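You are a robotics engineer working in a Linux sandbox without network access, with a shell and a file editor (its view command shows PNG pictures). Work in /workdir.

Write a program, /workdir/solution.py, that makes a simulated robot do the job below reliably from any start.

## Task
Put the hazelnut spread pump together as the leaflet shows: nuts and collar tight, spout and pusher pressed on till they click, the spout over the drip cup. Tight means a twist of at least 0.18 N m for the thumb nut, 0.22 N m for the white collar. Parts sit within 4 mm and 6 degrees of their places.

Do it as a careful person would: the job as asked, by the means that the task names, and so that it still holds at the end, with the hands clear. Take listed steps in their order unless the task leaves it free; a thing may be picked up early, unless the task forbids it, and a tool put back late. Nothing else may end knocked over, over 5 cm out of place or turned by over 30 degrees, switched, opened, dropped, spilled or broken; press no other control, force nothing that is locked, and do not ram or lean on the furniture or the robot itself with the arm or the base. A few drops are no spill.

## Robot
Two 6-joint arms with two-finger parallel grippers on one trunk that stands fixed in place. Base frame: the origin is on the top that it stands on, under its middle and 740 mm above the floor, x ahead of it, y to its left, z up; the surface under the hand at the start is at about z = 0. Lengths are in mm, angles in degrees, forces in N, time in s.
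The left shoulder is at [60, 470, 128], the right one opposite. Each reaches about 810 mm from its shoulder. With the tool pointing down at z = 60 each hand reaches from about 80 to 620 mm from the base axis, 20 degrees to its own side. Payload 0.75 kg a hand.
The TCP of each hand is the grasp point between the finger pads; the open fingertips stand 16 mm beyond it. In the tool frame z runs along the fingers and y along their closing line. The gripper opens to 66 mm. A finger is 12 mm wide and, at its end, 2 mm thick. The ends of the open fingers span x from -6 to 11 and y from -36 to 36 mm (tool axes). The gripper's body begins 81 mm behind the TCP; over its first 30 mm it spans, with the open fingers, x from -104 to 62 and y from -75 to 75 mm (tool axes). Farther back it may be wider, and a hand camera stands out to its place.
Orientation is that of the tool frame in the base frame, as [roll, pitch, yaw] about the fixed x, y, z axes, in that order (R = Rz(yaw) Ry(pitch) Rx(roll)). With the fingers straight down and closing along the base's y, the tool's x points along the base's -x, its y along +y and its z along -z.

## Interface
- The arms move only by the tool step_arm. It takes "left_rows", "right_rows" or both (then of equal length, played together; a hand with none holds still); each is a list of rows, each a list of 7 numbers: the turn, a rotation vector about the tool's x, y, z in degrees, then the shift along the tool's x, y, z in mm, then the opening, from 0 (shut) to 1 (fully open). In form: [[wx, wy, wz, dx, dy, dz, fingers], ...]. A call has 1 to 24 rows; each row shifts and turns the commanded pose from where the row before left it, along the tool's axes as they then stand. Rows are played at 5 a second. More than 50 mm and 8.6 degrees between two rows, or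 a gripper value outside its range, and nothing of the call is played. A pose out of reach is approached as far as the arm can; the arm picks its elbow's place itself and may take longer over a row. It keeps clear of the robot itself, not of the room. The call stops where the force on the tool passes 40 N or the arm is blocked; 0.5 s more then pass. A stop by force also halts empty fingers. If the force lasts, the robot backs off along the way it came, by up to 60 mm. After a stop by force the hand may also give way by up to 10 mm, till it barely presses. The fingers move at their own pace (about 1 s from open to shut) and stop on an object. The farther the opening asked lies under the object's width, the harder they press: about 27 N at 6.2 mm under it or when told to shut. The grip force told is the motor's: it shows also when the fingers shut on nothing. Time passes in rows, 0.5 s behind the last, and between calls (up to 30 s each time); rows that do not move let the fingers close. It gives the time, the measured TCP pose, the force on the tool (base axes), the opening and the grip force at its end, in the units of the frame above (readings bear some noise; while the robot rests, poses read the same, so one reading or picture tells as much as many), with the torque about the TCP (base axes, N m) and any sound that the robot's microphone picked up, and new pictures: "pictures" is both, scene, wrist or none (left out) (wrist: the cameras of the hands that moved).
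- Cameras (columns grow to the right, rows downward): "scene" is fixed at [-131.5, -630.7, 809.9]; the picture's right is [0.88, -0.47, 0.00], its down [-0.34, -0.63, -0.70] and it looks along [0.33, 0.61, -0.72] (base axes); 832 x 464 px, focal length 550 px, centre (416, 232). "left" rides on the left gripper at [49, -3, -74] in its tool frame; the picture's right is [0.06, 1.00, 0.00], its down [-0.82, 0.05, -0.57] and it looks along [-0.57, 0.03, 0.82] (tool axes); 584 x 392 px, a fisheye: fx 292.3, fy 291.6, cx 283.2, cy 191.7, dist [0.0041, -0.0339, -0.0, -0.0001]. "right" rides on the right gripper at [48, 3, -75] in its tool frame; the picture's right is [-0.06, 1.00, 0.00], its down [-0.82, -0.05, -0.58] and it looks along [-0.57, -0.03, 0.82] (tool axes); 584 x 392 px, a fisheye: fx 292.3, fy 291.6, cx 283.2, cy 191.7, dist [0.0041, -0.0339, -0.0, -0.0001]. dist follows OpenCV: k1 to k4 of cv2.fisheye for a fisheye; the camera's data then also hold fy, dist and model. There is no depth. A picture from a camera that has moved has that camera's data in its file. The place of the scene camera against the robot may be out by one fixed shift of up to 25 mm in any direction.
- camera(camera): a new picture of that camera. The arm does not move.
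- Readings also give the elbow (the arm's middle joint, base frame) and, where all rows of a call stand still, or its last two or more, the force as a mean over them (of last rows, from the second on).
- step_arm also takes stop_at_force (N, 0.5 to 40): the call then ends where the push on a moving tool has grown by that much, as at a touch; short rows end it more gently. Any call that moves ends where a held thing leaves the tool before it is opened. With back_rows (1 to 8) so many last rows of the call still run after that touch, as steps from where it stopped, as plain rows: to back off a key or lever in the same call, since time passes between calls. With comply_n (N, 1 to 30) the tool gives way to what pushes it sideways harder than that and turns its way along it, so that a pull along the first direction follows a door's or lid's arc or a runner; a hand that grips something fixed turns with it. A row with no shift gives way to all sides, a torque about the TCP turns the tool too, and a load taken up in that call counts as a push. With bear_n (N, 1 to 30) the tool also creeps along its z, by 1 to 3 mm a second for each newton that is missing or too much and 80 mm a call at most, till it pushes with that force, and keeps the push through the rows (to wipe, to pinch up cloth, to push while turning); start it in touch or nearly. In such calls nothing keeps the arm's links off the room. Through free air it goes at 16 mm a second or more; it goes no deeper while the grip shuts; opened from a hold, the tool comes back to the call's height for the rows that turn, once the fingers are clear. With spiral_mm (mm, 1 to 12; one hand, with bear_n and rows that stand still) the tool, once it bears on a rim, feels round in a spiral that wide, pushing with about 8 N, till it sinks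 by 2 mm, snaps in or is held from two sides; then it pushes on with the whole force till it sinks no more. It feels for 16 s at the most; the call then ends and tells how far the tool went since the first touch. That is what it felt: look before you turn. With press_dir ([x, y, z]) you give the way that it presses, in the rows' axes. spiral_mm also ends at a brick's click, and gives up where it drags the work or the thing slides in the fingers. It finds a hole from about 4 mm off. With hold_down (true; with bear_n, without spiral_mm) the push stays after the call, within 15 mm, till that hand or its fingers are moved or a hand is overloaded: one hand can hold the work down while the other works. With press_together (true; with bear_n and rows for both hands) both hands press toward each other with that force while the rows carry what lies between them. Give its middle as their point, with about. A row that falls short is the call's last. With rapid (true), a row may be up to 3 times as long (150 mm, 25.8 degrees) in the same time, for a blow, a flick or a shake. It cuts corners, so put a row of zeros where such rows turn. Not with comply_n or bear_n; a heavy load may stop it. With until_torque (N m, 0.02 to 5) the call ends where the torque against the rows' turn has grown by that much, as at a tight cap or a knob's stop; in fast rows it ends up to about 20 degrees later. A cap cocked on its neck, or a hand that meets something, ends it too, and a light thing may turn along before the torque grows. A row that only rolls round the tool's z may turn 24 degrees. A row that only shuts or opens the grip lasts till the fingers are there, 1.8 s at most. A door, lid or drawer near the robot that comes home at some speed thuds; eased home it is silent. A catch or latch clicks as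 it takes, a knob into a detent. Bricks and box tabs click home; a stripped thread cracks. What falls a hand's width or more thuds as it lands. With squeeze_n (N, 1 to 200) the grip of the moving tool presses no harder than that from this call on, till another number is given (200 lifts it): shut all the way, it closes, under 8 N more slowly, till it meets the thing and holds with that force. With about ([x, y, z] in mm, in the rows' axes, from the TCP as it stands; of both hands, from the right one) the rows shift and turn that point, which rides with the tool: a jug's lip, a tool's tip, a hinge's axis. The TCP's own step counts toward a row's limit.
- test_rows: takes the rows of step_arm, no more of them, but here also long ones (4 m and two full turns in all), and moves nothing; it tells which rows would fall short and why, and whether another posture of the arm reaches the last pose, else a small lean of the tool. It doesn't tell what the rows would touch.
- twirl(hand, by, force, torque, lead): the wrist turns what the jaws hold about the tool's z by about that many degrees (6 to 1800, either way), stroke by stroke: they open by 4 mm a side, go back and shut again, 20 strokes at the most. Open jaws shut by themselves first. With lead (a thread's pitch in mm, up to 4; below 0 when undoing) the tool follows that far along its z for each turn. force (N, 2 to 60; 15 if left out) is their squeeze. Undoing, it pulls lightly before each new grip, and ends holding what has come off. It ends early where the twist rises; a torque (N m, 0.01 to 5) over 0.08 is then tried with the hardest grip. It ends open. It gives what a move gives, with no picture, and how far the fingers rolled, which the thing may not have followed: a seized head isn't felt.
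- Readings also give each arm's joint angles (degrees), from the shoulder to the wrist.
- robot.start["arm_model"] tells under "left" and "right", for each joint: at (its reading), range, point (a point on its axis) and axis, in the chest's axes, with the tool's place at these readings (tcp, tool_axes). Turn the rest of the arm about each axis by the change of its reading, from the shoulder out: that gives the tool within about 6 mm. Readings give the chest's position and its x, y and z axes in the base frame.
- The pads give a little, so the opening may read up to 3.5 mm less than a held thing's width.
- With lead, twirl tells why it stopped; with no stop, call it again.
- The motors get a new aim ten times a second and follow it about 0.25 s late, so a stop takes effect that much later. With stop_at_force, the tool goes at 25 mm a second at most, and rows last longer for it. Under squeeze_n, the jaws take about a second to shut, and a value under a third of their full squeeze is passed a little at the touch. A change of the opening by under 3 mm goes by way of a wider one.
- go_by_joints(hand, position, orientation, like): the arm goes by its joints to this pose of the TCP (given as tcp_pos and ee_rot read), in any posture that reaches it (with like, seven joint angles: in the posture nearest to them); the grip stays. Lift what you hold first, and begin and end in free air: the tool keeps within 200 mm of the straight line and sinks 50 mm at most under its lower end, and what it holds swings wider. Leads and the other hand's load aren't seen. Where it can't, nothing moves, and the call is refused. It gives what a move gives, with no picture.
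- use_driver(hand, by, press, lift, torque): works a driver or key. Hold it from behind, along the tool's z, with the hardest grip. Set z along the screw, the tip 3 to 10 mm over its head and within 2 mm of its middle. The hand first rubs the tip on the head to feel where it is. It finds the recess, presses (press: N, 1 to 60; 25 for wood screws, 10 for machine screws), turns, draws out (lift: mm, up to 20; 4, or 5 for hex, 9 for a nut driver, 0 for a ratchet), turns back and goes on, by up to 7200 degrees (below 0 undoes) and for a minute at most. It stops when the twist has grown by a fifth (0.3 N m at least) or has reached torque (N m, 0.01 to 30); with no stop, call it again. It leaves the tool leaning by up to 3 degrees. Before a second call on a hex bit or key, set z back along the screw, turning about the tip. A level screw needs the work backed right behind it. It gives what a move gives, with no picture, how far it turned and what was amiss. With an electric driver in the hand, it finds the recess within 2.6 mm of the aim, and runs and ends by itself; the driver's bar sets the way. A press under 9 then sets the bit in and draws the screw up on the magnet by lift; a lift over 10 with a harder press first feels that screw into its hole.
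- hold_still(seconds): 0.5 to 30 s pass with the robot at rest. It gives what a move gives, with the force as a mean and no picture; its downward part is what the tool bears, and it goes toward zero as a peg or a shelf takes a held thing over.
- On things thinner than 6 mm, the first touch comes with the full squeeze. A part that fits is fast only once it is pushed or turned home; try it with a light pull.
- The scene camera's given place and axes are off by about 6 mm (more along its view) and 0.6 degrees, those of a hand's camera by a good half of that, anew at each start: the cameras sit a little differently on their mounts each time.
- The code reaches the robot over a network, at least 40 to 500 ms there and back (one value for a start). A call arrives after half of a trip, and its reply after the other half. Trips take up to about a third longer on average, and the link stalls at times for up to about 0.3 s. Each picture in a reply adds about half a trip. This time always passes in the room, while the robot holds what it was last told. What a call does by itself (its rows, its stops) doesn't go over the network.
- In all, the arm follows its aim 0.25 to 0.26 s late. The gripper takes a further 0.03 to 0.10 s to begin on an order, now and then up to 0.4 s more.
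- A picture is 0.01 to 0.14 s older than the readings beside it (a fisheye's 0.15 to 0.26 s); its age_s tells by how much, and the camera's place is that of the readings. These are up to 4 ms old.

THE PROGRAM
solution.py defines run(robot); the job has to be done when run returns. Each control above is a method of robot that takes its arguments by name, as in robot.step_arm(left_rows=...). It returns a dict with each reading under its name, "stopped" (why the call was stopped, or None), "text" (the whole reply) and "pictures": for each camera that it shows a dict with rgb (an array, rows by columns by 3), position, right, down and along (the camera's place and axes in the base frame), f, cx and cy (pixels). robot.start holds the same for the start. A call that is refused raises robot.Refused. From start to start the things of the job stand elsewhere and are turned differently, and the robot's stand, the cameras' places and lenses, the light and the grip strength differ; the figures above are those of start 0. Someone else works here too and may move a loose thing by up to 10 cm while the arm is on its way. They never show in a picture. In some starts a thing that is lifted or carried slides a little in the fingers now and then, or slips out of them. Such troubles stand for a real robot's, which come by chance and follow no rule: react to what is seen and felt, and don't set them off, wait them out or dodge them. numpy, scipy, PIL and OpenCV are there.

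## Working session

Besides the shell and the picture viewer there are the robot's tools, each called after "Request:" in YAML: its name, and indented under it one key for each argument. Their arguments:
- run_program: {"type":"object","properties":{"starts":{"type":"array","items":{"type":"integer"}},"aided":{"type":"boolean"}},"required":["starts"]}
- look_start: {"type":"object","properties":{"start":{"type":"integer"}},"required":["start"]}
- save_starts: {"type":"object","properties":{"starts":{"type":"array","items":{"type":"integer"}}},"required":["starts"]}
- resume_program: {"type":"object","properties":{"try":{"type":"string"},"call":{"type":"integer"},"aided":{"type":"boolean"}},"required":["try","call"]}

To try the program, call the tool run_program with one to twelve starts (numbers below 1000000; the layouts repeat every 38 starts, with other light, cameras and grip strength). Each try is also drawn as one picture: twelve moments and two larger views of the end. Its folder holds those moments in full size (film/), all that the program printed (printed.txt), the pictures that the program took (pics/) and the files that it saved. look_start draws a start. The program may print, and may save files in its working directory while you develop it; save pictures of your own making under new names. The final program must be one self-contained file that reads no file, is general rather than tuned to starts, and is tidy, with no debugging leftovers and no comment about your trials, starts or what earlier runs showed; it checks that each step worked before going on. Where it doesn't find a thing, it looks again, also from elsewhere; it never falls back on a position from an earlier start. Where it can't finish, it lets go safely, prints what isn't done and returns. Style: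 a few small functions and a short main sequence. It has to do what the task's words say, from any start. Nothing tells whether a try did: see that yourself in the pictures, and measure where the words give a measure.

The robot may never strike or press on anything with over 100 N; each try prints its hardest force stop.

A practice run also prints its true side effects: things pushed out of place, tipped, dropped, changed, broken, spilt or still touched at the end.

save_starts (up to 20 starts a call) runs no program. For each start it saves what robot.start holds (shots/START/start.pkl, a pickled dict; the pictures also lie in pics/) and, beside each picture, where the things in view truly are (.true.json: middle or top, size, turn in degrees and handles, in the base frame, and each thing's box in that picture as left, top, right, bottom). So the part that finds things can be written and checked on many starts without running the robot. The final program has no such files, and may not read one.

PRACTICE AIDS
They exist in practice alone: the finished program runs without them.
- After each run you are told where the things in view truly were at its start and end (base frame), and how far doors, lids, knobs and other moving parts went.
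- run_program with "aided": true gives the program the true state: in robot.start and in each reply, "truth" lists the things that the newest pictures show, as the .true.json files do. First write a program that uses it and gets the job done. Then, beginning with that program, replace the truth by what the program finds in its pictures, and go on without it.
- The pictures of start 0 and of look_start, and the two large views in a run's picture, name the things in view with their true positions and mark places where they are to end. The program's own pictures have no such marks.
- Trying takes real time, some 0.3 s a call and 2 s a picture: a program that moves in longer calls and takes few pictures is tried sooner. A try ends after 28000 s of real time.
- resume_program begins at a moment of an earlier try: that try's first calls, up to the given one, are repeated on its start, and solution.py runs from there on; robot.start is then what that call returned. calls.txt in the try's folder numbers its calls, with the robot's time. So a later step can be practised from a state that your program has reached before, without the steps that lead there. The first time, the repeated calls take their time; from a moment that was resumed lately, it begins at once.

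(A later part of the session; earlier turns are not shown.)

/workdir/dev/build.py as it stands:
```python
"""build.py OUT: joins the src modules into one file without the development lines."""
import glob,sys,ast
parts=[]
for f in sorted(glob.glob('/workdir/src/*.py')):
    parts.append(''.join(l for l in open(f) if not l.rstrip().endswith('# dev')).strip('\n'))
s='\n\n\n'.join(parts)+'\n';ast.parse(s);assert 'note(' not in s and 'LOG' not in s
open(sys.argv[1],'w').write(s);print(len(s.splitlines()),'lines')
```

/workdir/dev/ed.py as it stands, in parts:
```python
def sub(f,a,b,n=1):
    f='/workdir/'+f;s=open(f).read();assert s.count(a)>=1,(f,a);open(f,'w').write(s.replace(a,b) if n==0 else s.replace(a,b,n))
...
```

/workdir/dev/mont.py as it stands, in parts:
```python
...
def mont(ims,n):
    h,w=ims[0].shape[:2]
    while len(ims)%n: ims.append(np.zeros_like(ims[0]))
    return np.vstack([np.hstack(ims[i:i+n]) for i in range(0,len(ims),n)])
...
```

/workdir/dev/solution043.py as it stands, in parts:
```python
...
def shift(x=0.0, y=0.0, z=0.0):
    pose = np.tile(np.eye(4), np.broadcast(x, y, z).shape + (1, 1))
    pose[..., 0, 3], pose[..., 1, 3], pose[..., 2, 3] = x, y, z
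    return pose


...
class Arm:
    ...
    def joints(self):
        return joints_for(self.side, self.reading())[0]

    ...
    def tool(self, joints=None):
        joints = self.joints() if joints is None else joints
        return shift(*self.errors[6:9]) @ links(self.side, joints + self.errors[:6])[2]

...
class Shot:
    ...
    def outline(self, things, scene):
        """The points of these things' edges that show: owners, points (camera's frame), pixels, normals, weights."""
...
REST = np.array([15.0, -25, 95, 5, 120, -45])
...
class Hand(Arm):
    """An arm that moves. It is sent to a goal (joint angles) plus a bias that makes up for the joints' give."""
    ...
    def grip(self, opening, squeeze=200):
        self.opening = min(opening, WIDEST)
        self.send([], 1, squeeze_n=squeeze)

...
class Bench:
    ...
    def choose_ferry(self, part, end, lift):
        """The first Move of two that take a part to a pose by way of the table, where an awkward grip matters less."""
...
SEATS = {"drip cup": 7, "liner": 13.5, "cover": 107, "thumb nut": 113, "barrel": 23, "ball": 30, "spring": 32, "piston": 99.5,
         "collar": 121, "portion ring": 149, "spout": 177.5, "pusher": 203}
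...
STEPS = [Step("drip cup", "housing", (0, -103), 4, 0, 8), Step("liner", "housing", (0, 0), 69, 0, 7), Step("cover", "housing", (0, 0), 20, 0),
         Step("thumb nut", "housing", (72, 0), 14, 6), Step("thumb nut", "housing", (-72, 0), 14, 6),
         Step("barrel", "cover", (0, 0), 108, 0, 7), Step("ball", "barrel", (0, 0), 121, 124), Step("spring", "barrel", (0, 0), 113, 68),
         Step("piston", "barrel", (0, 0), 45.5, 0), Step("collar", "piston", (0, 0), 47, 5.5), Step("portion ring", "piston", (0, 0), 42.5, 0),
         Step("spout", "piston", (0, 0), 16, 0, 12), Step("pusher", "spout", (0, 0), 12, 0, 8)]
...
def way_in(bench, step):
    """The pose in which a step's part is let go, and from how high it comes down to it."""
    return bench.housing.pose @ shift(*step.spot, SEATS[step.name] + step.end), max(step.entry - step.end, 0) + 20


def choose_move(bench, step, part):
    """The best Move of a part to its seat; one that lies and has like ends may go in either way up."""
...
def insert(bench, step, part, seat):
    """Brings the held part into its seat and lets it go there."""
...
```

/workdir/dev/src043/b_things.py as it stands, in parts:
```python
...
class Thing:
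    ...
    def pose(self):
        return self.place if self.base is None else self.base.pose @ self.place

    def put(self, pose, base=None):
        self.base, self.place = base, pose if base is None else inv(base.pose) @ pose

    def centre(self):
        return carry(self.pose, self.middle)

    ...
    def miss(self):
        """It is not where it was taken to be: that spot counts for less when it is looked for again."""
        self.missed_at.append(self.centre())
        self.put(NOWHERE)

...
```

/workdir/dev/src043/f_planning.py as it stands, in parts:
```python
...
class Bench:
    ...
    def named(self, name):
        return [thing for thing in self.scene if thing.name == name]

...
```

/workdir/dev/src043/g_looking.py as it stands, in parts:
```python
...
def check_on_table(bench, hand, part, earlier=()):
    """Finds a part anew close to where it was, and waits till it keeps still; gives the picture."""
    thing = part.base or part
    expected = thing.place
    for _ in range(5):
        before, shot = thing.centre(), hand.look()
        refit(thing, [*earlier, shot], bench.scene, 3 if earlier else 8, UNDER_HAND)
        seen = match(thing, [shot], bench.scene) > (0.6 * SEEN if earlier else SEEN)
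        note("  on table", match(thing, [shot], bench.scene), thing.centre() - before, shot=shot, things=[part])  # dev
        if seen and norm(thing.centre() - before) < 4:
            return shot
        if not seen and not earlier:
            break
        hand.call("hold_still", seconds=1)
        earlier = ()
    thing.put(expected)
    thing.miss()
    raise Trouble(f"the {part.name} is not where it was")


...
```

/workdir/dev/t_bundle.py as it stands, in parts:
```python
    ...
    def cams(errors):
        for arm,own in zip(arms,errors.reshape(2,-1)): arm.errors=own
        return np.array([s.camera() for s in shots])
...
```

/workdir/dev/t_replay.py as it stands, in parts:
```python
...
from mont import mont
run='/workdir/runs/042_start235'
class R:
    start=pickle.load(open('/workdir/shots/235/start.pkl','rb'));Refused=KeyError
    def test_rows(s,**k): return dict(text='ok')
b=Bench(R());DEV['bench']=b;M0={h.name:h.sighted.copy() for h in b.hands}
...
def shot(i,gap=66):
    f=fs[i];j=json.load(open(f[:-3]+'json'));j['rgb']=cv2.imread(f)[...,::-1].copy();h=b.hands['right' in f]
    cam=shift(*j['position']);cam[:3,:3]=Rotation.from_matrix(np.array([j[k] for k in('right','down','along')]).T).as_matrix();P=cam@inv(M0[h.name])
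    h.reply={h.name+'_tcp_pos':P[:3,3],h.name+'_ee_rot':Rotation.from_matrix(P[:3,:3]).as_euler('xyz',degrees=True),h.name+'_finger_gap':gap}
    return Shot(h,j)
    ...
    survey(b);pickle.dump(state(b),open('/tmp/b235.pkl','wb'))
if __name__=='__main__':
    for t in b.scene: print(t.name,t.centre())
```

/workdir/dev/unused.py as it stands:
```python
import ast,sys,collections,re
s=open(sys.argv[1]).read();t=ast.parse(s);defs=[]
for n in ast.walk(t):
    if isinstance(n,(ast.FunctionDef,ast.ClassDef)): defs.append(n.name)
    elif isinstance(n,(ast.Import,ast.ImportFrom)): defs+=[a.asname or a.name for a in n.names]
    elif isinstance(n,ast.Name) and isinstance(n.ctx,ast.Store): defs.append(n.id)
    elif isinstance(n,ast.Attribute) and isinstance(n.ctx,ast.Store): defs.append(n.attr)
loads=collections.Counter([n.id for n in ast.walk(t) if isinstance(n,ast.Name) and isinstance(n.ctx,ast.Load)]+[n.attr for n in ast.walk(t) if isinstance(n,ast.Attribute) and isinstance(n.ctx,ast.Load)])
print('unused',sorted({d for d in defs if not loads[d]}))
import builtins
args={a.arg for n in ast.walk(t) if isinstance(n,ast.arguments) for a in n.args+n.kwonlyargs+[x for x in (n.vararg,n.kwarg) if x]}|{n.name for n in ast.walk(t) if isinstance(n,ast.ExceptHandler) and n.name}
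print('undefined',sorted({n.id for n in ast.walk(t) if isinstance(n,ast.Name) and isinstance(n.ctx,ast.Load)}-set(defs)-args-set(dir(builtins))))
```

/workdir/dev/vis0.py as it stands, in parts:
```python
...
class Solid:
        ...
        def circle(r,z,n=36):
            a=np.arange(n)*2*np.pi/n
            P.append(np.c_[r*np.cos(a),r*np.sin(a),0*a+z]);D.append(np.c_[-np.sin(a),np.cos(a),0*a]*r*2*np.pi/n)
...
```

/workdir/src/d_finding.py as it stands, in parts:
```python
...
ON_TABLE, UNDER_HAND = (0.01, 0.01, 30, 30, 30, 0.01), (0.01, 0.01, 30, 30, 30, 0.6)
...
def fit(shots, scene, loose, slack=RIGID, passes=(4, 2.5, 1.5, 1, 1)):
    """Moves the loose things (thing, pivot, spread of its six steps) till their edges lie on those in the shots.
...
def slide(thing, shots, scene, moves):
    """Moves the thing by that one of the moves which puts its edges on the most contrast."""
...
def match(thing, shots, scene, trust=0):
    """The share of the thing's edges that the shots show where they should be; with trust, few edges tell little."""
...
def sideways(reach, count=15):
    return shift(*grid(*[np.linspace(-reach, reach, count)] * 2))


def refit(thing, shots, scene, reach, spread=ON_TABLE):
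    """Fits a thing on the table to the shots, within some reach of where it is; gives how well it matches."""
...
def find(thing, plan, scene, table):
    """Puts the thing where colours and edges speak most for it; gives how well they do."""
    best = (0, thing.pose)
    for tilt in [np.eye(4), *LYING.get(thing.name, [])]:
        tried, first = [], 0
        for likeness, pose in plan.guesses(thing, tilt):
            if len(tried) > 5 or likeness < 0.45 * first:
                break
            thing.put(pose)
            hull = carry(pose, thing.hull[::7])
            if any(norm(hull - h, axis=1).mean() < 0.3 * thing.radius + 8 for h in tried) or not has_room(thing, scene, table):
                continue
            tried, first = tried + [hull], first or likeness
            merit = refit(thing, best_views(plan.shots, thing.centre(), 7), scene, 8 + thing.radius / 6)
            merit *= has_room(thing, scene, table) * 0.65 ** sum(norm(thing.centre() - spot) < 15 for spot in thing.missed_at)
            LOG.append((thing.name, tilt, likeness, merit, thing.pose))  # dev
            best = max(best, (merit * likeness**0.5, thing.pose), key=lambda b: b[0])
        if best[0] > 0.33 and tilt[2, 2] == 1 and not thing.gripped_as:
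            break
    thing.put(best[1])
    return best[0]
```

View /tmp/a.png

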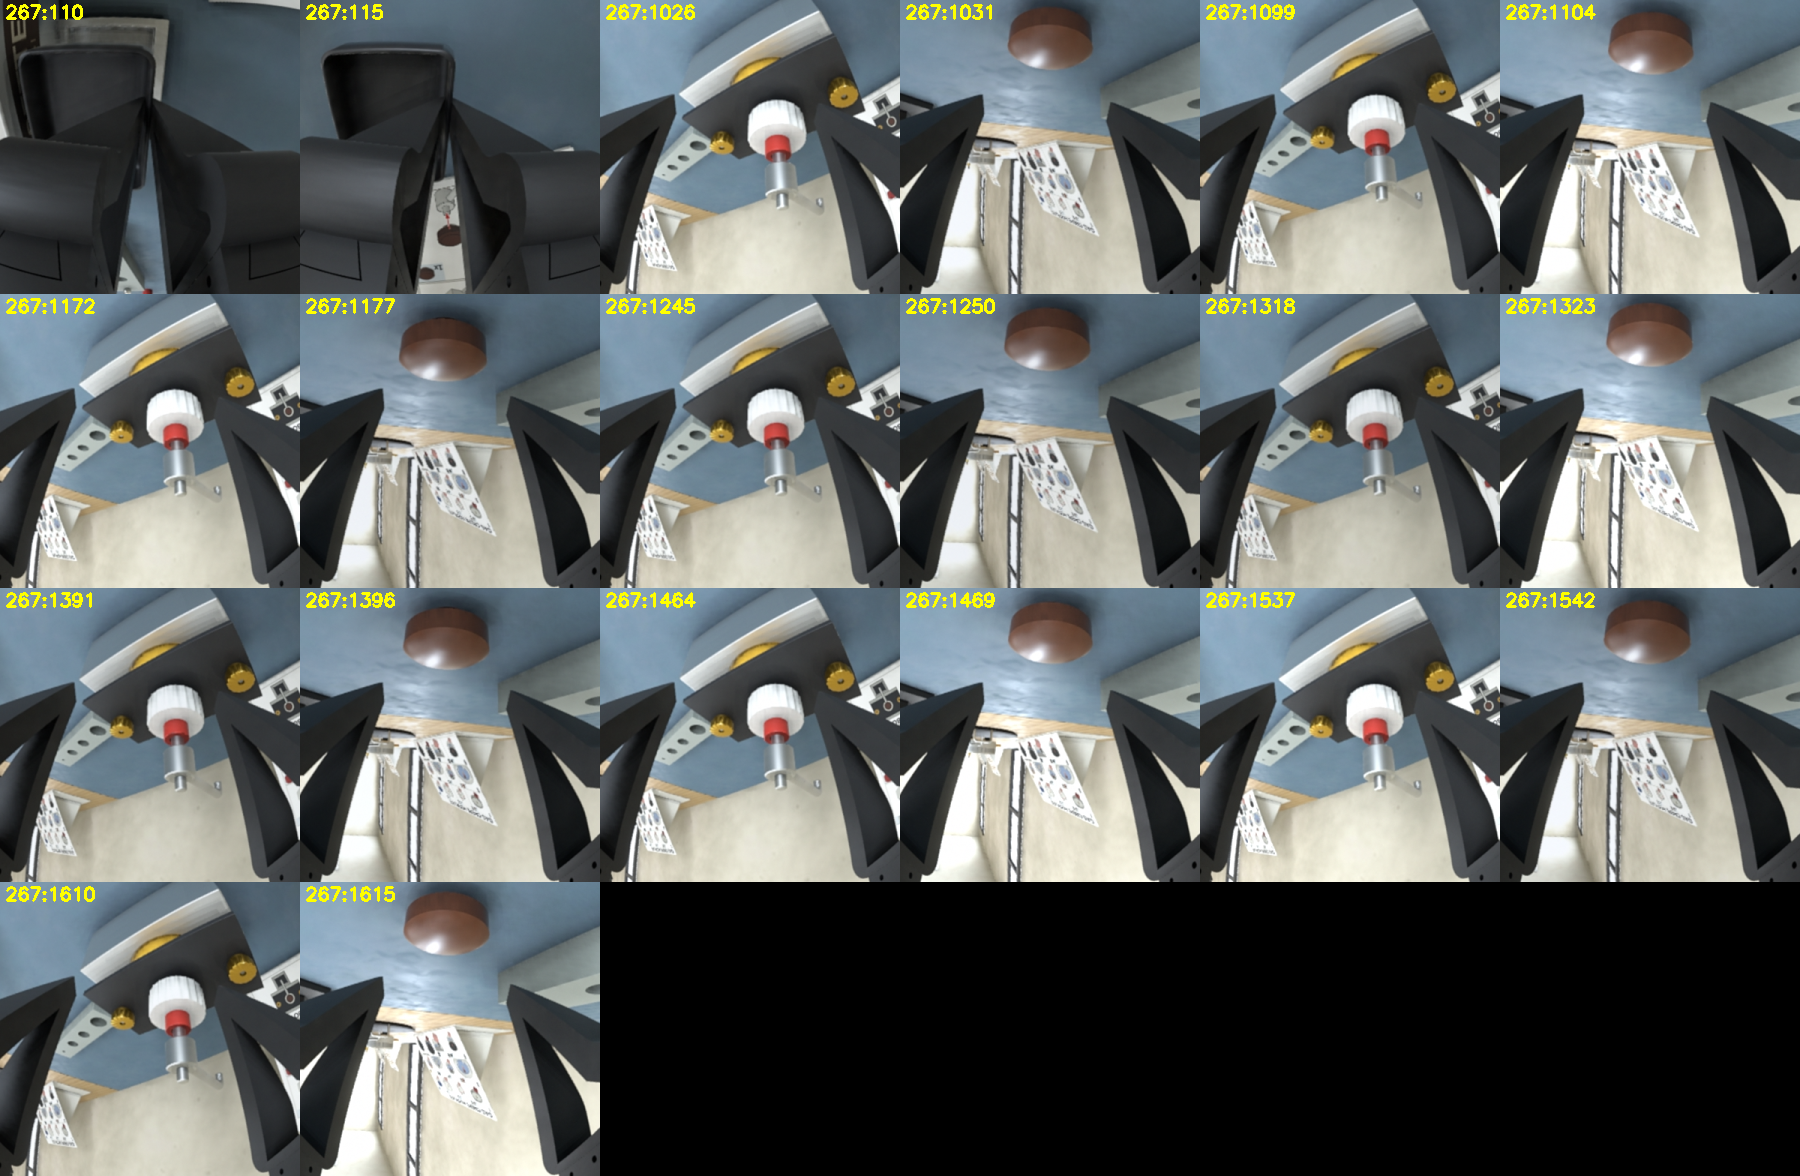

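Request:
save_starts:
  starts: [267]

```text
shots/267: start.pkl, pics/000_scene.true.json, pics/000_right.true.json, pics/000_left.true.json
```

```bash
cd /workdir/dev; export OMP_NUM_THREADS=1; sed -e 's/042_start235/044_start267/; s/shots\/235/shots\/267/; s/b235/b267/g' t_replay.py > t_replay267.py; cat > t_267.py <<'E'
exec(open('/workdir/dev/t_replay267.py').read().split("if __name__")[0])
p,=b.named('pusher');print(p.centre(),[h.errors.round(1) for h in b.hands]);P=p.pose.copy();ims=[]
b.scene=[t for t in b.scene if t.name in('pusher','block','housing','stand','leaflet')]
for c in (1031,1104,1177,1250,1615):
    s=shot(cams.index(c),60);p.put(P);im=cv2.resize(s.rgb[...,::-1],None,fx=2,fy=2)
    for px in s.outline([p],b.scene)[2]: cv2.circle(im,tuple((px*2+.5).round().astype(int)),1,(0,0,255),-1)
    for reach in (8,12,16):
        p.put(P);m=refit(p,[s],b.scene,reach,UNDER_HAND);print(c,s.arm.name,s.arm.tool(s.joints)[:3,3].round(),s.arm.tool(s.joints)[2,0].round(2),s.joints.round(),reach,round(m,3),(p.pose-P)[:3,3].round(1))
        if reach==8:
            for px in s.outline([p],b.scene)[2]: cv2.circle(im,tuple((px*2+.5).round().astype(int)),1,(0,255,0),-1)
    ims.append(im[:400,350:800])
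cv2.imwrite('/tmp/a.png',mont(ims,3))
E
time python3 t_267.py; cat ../src/f_planning.py; grep -n "def miss" -A10 ../src/b_things.py
```

```text
[ 245.5 -231.3   10.5] [array([ 1. ,  0.2, -0.2, -4.2, -1.8,  0.7, -0.2, -1.7, -1.5, -0.1,  0.1, -0. ]), array([ 0.6,  0.5, -0.3, -1.2, -1.9, -0.6,  0.3,  1.6,  0.2, -0.2,  0.2, -0. ])]
1031 left [ 243. -226.   63.] -0.75 [75. 53. 50. -5. 31. 12.] 8 0.191 [ 2.  -5.7  0.2]
1031 left [ 243. -226.   63.] -0.75 [75. 53. 50. -5. 31. 12.] 12 0.289 [  3.6 -12.3   0.1]
1031 left [ 243. -226.   63.] -0.75 [75. 53. 50. -5. 31. 12.] 16 0.287 [  3.5 -12.3   0.1]
1104 left [ 242. -226.   61.] -0.75 [76. 53. 50. -5. 31. 12.] 8 0.204 [ 2.4 -6.2  0.2]
1104 left [ 242. -226.   61.] -0.75 [76. 53. 50. -5. 31. 12.] 12 0.209 [ 2.8 -6.4  0.1]
1104 left [ 242. -226.   61.] -0.75 [76. 53. 50. -5. 31. 12.] 16 0.204 [ 2.4 -6.2  0.2]
1177 left [ 245. -225.   53.] -0.74 [75. 54. 49. -6. 32. 12.] 8 0.165 [ 3.6 -7.3  0.1]
1177 left [ 245. -225.   53.] -0.74 [75. 54. 49. -6. 32. 12.] 12 0.165 [ 3.6 -7.3  0.1]
1177 left [ 245. -225.   53.] -0.74 [75. 54. 49. -6. 32. 12.] 16 0.26 [  4.8 -15.8   0.1]
1250 left [ 244. -226.   59.] -0.75 [75. 53. 50. -6. 31. 12.] 8 0.183 [ 2.9 -6.5  0.1]
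1250 left [ 244. -226.   59.] -0.75 [75. 53. 50. -6. 31. 12.] 12 0.183 [ 3.1 -6.7  0.1]
1250 left [ 244. -226.   59.] -0.75 [75. 53. 50. -6. 31. 12.] 16 0.183 [ 2.9 -6.5  0.1]
1615 left [ 245. -226.   61.] -0.75 [75. 53. 49. -5. 32. 12.] 8 0.209 [ 2.3 -5.9  0.2]
1615 left [ 245. -226.   61.] -0.75 [75. 53. 49. -5. 32. 12.] 12 0.187 [  1.4 -12.7   0.1]
1615 left [ 245. -226.   61.] -0.75 [75. 53. 49. -5. 32. 12.] 16 0.303 [  3.6 -13.    0.1]
# ---------------------------------------------------------------- planning

TURNS = np.arange(0, 360, 10)
LEANS = np.array([(lean, 0) for lean in (*range(-48, 49, 8), 60, 75, 90)]  # each with how far the hand keeps short of the part
                 + [(lean, short) for lean in (-48, -32, 32, 48) for short in (4, 8, 12)])
WORK_RANGE = np.array([(-25, 125), (-30, 66), (6, 165), (-120, 120), (15, 122), (-171, 171)])
APPROACH_GAP, RELEASE_GAP, SWING = 18, 10, 20
AWKWARD, HARD = 5.5, 12  # costs of a Move
Grip = collections.namedtuple("Grip", "height width wall", defaults=[0])
Move = collections.namedtuple("Move", "cost hand grip end")
GRIPS = {"drip cup": Grip(12.5, 2.4, (26.5, 34)), "liner": Grip(79, 2.6, 47.8), "cover": Grip(17, 43), "thumb nut": Grip(12.5, 26.3),
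         "barrel": Grip(118, 40.5), "ball": Grip(11, 15.5), "spring": Grip(60, 23), "piston": Grip(80, 11.5), "collar": Grip(18, 54),
         "portion ring": Grip(12.5, 23.5), "spout": Grip(36, 10), "pusher": Grip(14, 39.5)}


def grips_of(part):
    """The tool's poses in a part's frame, by turn about the part's axis and by lean, and what speaks against each."""
    height, width, wall = GRIPS[part.name]
    turns, ways, sides = np.meshgrid(TURNS, range(len(LEANS)), [1, -1] if wall else [0], indexing="ij")
    (leans, short), off = np.moveaxis(LEANS[ways], -1, 0), np.resize(wall, 2)[turns // 90 % 2] * sides
    heights = np.minimum(height + abs(leans.clip(0 if wall else -40, 40)) / 20, np.where(leans > 50, part.hull[:, 2].max() - 4, np.inf))
    poses = (turn("z", turns) @ shift(-np.sign(leans) * short, off, heights)
             @ turn("y", 180 - leans) @ shift(z=-3.5 * (leans > 50)) @ inv(GRIP_POINT))
    cost = (leans / np.where(leans > 0, 24, 12)) ** 2 + np.where((turns % 90 > 0) & (not np.isscalar(wall)), np.inf, 0)
    cost += np.where((short > 0) & (not 20 < width < 30), np.inf, 4 * short)
    cost += 2 * np.cos(np.radians(turns)) ** 2 * (part.name == "cover")  # it cannot rock along the closing line
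    balls = BODY_BALLS if wall else np.vstack([BODY_BALLS, finger_balls(width + 4)])
    for solid in part.solids:
        cost[(solid.distance(carry(inv(solid.place) @ poses, balls[:, :3])) < balls[:, 3]).any(-1)] = np.inf
    return poses.reshape(len(TURNS), -1, 4, 4), cost.reshape(len(TURNS), -1)


def shaft_grips(part):
    """The tool's poses, in a lying part's frame, from above along its longest piece, and what speaks against each."""
    shaft = max(part.solids, key=lambda solid: solid.high - solid.low)
    shares, rolls, leans = grid(np.linspace(0.2, 0.8, 5), (0, 180), range(-45, 46, 15))
    places = part.pose @ shaft.place @ shift(z=shaft.low + shares * (shaft.high - shaft.low))
    level = shift(*places[:, :3, 3].T) @ turn("z", heading(places[0] @ turn("y", 90)) + rolls)
    return inv(part.pose) @ level @ turn("y", 180 - leans) @ shift(z=-3.5) @ inv(GRIP_POINT), (leans / 24) ** 2 + (4 * shares - 1.6) ** 2


class Bench:
    """The robot's hands and all that is known of the table."""

    def __init__(self, robot):
        self.robot, self.hands = robot, [Hand(robot, name) for name in SIDES]
        self.hands[0].other, self.hands[1].other = self.hands[::-1]
        self.scene, self.table, self.surveys, self.troubled = [], None, 0, False

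    def named(self, name):
        return [thing for thing in self.scene if thing.name == name]

    @property
    def housing(self):
        return self.named("housing")[0]

    def clearance(self, hand, joints, gap, apart=None, load=()):
        """How near the arm, with points of a load in the tool's frame, comes to anything at each of these joint angles."""
        elbow, wrist, tool = shift(*hand.errors[6:9]) @ np.array(links(hand.side, joints + hand.errors[:6]))
        balls = np.vstack([finger_balls(gap), BODY_BALLS] + [(*point, 3) for point in load])
        forearm = np.linspace(elbow[:, :3, 3], wrist[:, :3, 3], 6, axis=1)
        points, radii = np.hstack([carry(tool, balls[:, :3]), forearm]), np.r_[balls[:, 3], [45] * 6]
        walls = np.where(points[..., 0] > 100, 60 - self.table.distance(carry(inv(self.table.place), points)), 99)
        room = np.minimum(3 * points[..., 2] - 2 * radii, walls)
        for thing in self.scene:
            near = norm(points - thing.centre(), axis=-1) < thing.radius + 90
            if thing is not apart and near.any():
                room[near] = np.minimum(room[near], thing.distance(points[near]))
        return (room - radii).min(1)

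    def strain(self, hand, part, tools, lift, gap, slant=0.15):
        """What speaks against each of these tool poses, to be reached from so much above; infinite where one won't do."""
        cost = np.where(abs(tools[..., 2, 1]) < slant, 0.0, np.inf)
        for height in (lift, lift / 2, 0):
            joints, reach = hand.solve(raised(tools, height))
            cost[((joints < WORK_RANGE[:, 0]) | (joints > WORK_RANGE[:, 1])).any(-1) | (reach > FARTHEST)] = np.inf
            left = np.isfinite(cost)
            if left.any():
                room = self.clearance(hand, joints[left], gap, part)
                cost[left] += (np.where(room < -4, np.inf, 3 / (1 + room.clip(0)) - 5 * room.clip(None, 0)) + (np.maximum(reach[left] - 555, 0) / 45) ** 2
                               + (joints[left, 3] / 120) ** 2 + (joints[left, 5] / 250) ** 2)
        return cost

    def choose_grip(self, part, start, end, lift):
        """The best Move of a part from one pose to another, or to one that looks alike."""
        grips, cost = grips_of(part)
        width, best = GRIPS[part.name].width, Move(np.inf, None, None, None)
        opened = min(width + APPROACH_GAP, WIDEST)
        alike = range(len(TURNS)) if part.round else [0] if part.name == "spout" else [0, len(TURNS) // 2]
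        for hand in self.hands:
            taking = cost + self.strain(hand, part, start @ grips, 45, opened)
            for earlier in part.gripped_as:
                taking += 2 * np.exp(-norm((start @ grips - earlier)[..., :3, :3], axis=(-1, -2)) ** 2 / 0.6)
            if np.isfinite(taking).any():
                leaving = self.strain(hand, part, end @ grips, lift, min(width + RELEASE_GAP, WIDEST))
                both = np.array([taking + np.roll(leaving, -k, 0) for k in alike])
                while both.min() < best.cost:
                    k, i, j = np.unravel_index(both.argmin(), both.shape)
                    if hand.may_reach(start @ grips[i, j], opened):
                        best = Move(both.min(), hand, grips[i, j], end @ turn("z", TURNS[alike[k]]))
                    both[:, i, j] = np.inf
        return best

    def free_spots(self, part, lying=False):
        """Upright poses on the table with room to stand or to lie there, first those that both hands reach well."""
        spots = np.transpose(grid(np.arange(100, 501, 25), np.arange(-400, 401, 25), [12]))
        room = np.min([t.distance(spots) for t in self.scene if not t.rides_on(part)]
                      + [-self.table.distance(carry(inv(self.table.place), spots))], 0)
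        middle = part.middle * (1, 1, 0)
        spots = spots[room > (part.radius if lying else norm((part.hull - middle)[:, :2], axis=1).max()) + 25]
        while len(spots):
            spot = spots[norm((spots - (230, 0, 12)) * (1, 1.5, 0), axis=1).argmin()]
            spots = spots[norm(spots - spot, axis=1) > 70]
            for yaw in [0] if part.round else range(0, 360 if part.name == "spout" else 180, 60):
                yield shift(*spot[:2]) @ turn("z", yaw) @ shift(*-middle)

    def choose_ferry(self, part, end, lift):
        """The first Move of two that take a part to a pose by way of the table, where an awkward grip matters less."""
        best, least = Move(np.inf, None, None, None), np.inf
        for count, spot in enumerate(self.free_spots(part)):
            if least < 5 + count / 2:
                break
            if (move := self.choose_grip(part, part.pose, spot, 45)).cost / 2 < least:
                if (cost := 2 + move.cost / 2 + self.choose_grip(part, spot, end, lift).cost) < least:
                    best, least = move, cost
        return best._replace(cost=least)

    def choose_relaying(self, part):
        """The best Move of a lying part, held by its shaft, to a spot and a heading from which it is easily stood up."""
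        grips, cost = shaft_grips(part)
        gap, best = min(GRIPS[part.name].width + APPROACH_GAP, WIDEST), Move(np.inf, None, None, None)
        taking = [cost + self.strain(hand, part, part.pose @ grips, 45, gap) for hand in self.hands]
        for count, (spot, yaw) in enumerate(itertools.product(self.free_spots(part, lying=True), range(0, 360, 30))):
            if best.cost <= np.min(taking) + 6 + count / 12:
                break
            end = spot @ turn("z", yaw) @ shift(*-part.centre()[:2]) @ part.pose
            both = np.add(taking, [self.strain(hand, part, end @ grips, 45, gap) for hand in self.hands])
            if both.min() < best.cost and (total := both.min() + self.choose_grip(part, end, spot, 45).cost) < best.cost:
                k, i = np.unravel_index(both.argmin(), both.shape)
                best = Move(total, self.hands[k], grips[i], end)
        return best

    def choose_stroke(self, part):
        """The hand, its pose in the part's frame and the rolls from there, for turning a part about its axis."""
        best, rolls, (height, width, _) = (0, None, None, None), np.arange(-150, 151, 10), GRIPS[part.name]
        seat = self.housing.pose @ part.seat
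        for hand, lean, aside in itertools.product(self.hands, range(0, 43, 3), (0, 30, -30)):
            x, y, _ = carry(inv(seat), hand.shoulder)
            middle = (turn("z", np.degrees(np.arctan2(-y, -x)) + aside) @ shift(z=height + lean / 20)
                      @ turn("y", 180 - lean) @ shift(z=-GRIP_POINT[2, 3]))
            tools = seat @ np.concatenate([middle @ turn("z", rolls), turn("z", [SWING, -SWING]) @ middle])
            fine = np.isfinite(self.strain(hand, part, tools, 8, width + RELEASE_GAP, min(0.27, 9 / width)))
            fine = fine[:-2] & fine[-2:].all()
            first, last = rolls[~fine & (rolls <= 0)].max(initial=-160) + 10, rolls[~fine & (rolls >= 0)].min(initial=160) - 10
            if first <= -20 <= 20 <= last and (merit := (last - first) / (1 + lean / 10 + abs(aside) / 200)) > best[0]:
                best = merit, hand, middle, (first, last)
        if not best[0]:
            raise Trouble(f"no hand can turn the {part.name}")
        return best[1:]

    def go_to(self, hand, pose):
        """Takes a hand to a pose, or somewhat above it, over everything; the other hand makes room."""
        if abs(hand.other.goal - REST).max() > 1:
            self.park(hand.other)
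        across = self.way_across(hand, pose)
        hand.play(np.vstack([across, hand.rise(pose, max(hand.tool(across[-1])[2, 3] - pose[2, 3], 0))[-2::-1]]), still=3)

    def way_across(self, hand, pose):
        """Takes a hand up; gives its path from there to above a pose."""
        hand.start_anew()
        load = carry(hand.load.place, hand.load.hull[::9]) if hand.load else np.zeros((0, 3))
        low, ways = np.vstack([finger_balls(hand.gap())[:, :3], BODY_BALLS[:, :3] * 1.2, load]), []
        for height, tuck in itertools.product(OVER_ALL + np.arange(0, 161, 40), (0, 0.5, 1)):
            up, down = (hand.rise(p, max(height - carry(p, low)[:, 2].min(), 0)) for p in (hand.pose, pose))
            between = (up[-1] + down[-1]) / 2
            between += tuck * (REST - between) * (0, 1, 1, 0, 1, 0)
            across = np.vstack([hand.arc(up[-1], between), hand.arc(between, down[-1])])
            ways.append((self.clearance(hand, np.vstack([up[-1:], across]), hand.gap(), hand.load, load).min(), up, across))
            if ways[-1][0] > 25:
                break
        room, up, across = max(ways, key=lambda way: way[0])
        if room < 25: note("travel", hand.name, len(ways), room)  # dev
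        if room < 3:
            raise Trouble("there is no free way for the hand")
        hand.play(up[1:], still=0)
        hand.fix_aim()
        return across

    def park(self, hand):
        across = self.way_across(hand, hand.tool(REST))
        hand.play(np.vstack([across, hand.arc(across[-1], REST)]))
160:    def miss(self):
161-        """It is not where it was taken to be: that spot counts for less when it is looked for again."""
162-        self.missed_at.append(self.centre())
163-        self.put(NOWHERE)
164-
165-    def rides_on(self, other):
166-        return self is other or self.base is other
167-
168-    def edges(self, eye):
169-        found = []
170-        for solid in self.coloured:
real	0m27.975s
user	0m26.742s
sys	0m0.296s
```

View /tmp/a.png

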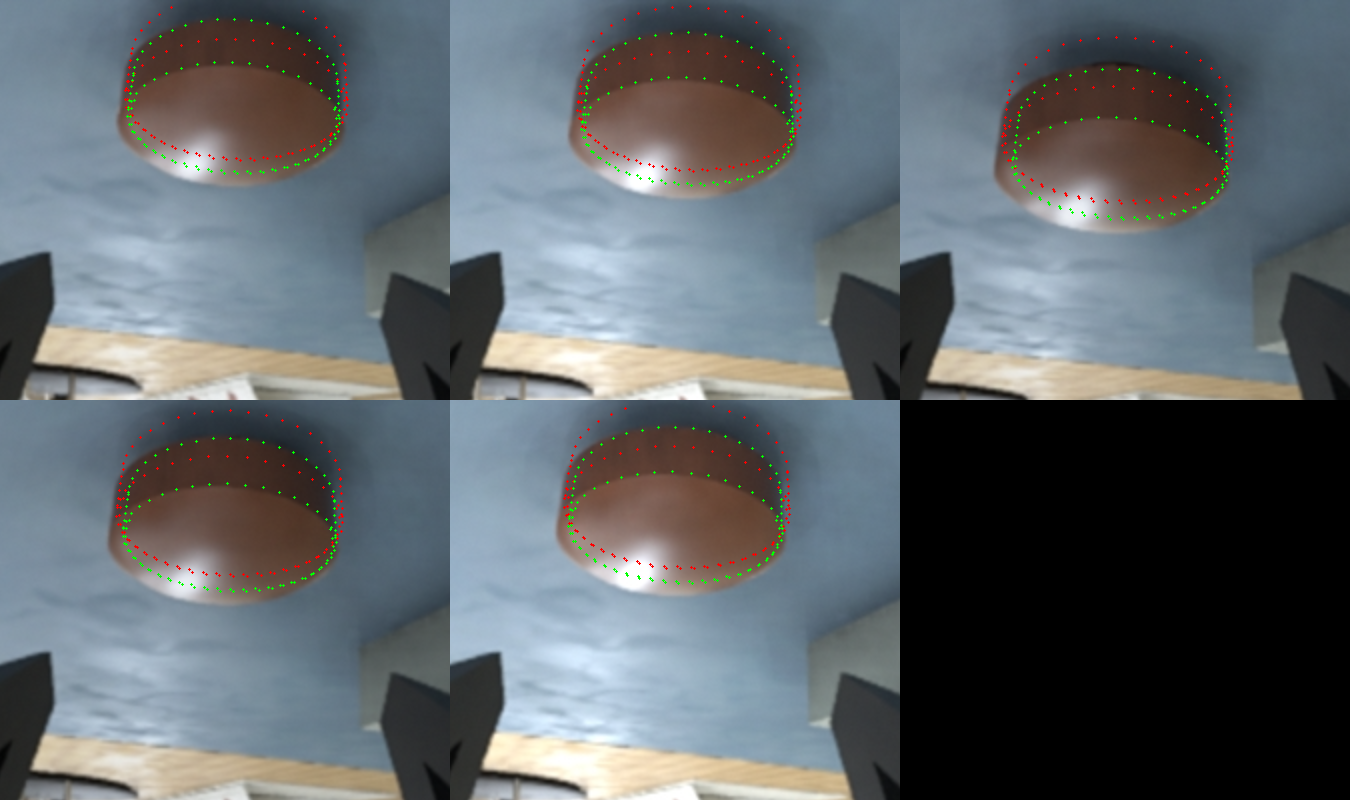

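```bash
cd /workdir; export OMP_NUM_THREADS=1; python3 - <<'E'
import sys
sys.path.insert(0,'dev')
from ed import sub
sub('src/b_things.py','''    def rides_on(self, other):''','''    def misses_here(self):
        return sum(norm(self.centre() - spot) < 15 for spot in self.missed_at)

    def rides_on(self, other):''')
sub('src/d_finding.py',"0.65 ** sum(norm(thing.centre() - spot) < 15 for spot in thing.missed_at)","0.65 ** thing.misses_here()")
sub('src/g_looking.py','''    thing.put(expected)
    thing.miss()
''','''    thing.put(expected)
    part.gripped_as += [hand.pose] * thing.misses_here()  # missed here again: the next grip is to come from elsewhere
    thing.miss()
''')
E
cd dev; cat > t_267b.py <<'E'
exec(open('/workdir/dev/t_replay267.py').read().split("if __name__")[0])
p,=b.named('pusher');P=p.pose.copy()
for st in STEPS[:-1]:
    t=next(t for t in b.named(st.name) if t.base is not b.housing)
    t.base=b.housing;t.place=t.seat=shift(*st.spot,SEATS[st.name])
s=shot(cams.index(1031),60)
for z in (0,3,5,7,9):
    p.put(shift(z=z)@P);slide(p,[s],b.scene,sideways(8));fit([s],b.scene,[(p,shift(*p.centre()),UNDER_HAND)]);print('z',z,match(p,[s],b.scene),(p.pose-P)[:3,3].round(1))
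for h in b.hands: h.goal=REST.copy()
for k in range(4):
    p.put(P);m=choose_move(b,STEPS[-1],p);d=b.choose_ferry(p,*way_in(b,STEPS[-1]))
    print(k,len(p.gripped_as),round(m.cost,2),m.hand.name,np.degrees(np.arcsin(-m.grip[2,0])).round(),'ferry',round(d.cost,2),d.hand.name,d.end[:3,3].round())
    s=shot(cams.index(1031),60);Hand.look=lambda h:s
    try: check_on_table(b,b.hands[0],p)
    except Trouble as e: print(e)
E
time python3 t_267b.py
```

```text
z 0 0.18641151319224328 [ 2.  -5.7  0.1]
z 3 0.4138757533589785 [-0.2 -1.6  4.4]
z 5 0.5085964699706882 [-0.6 -0.8  5.2]
z 7 0.482610352468779 [-0.8  0.7  6.5]
z 9 0.33063756861764065 [-1.2  3.3  8.4]
0 0 5.23 left 48.0 ferry 3.48 right [225.   0.   0.]
the pusher is not where it was
1 0 5.23 left 48.0 ferry 3.48 right [225.   0.   0.]
the pusher is not where it was
2 1 6.62 right 48.0 ferry 3.63 right [225.   0.   0.]
the pusher is not where it was
3 3 6.78 right 48.0 ferry 3.68 right [225.   0.   0.]
the pusher is not where it was
real	0m3.530s
user	0m3.472s
sys	0m0.056s
```

```bash
cd /workdir; python3 dev/build.py solution.py; python3 dev/unused.py solution.py; diff solution.py dev/solution043.py; python3 -c "import solution"; cp solution.py dev/solution045.py; rm -rf dev/src045 __pycache__; cp -r src dev/src045
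```

```text
1644 lines
unused ['_', 'run']
undefined []
314,316d313
<     def misses_here(self):
<         return sum(norm(self.centre() - spot) < 15 for spot in self.missed_at)
< 
738c735
<             merit *= has_room(thing, scene, table) * 0.65 ** thing.misses_here()
---
>             merit *= has_room(thing, scene, table) * 0.65 ** sum(norm(thing.centre() - spot) < 15 for spot in thing.missed_at)
1210d1206
<     part.gripped_as += [hand.pose] * thing.misses_here()  # missed here again: the next grip is to come from elsewhere
```

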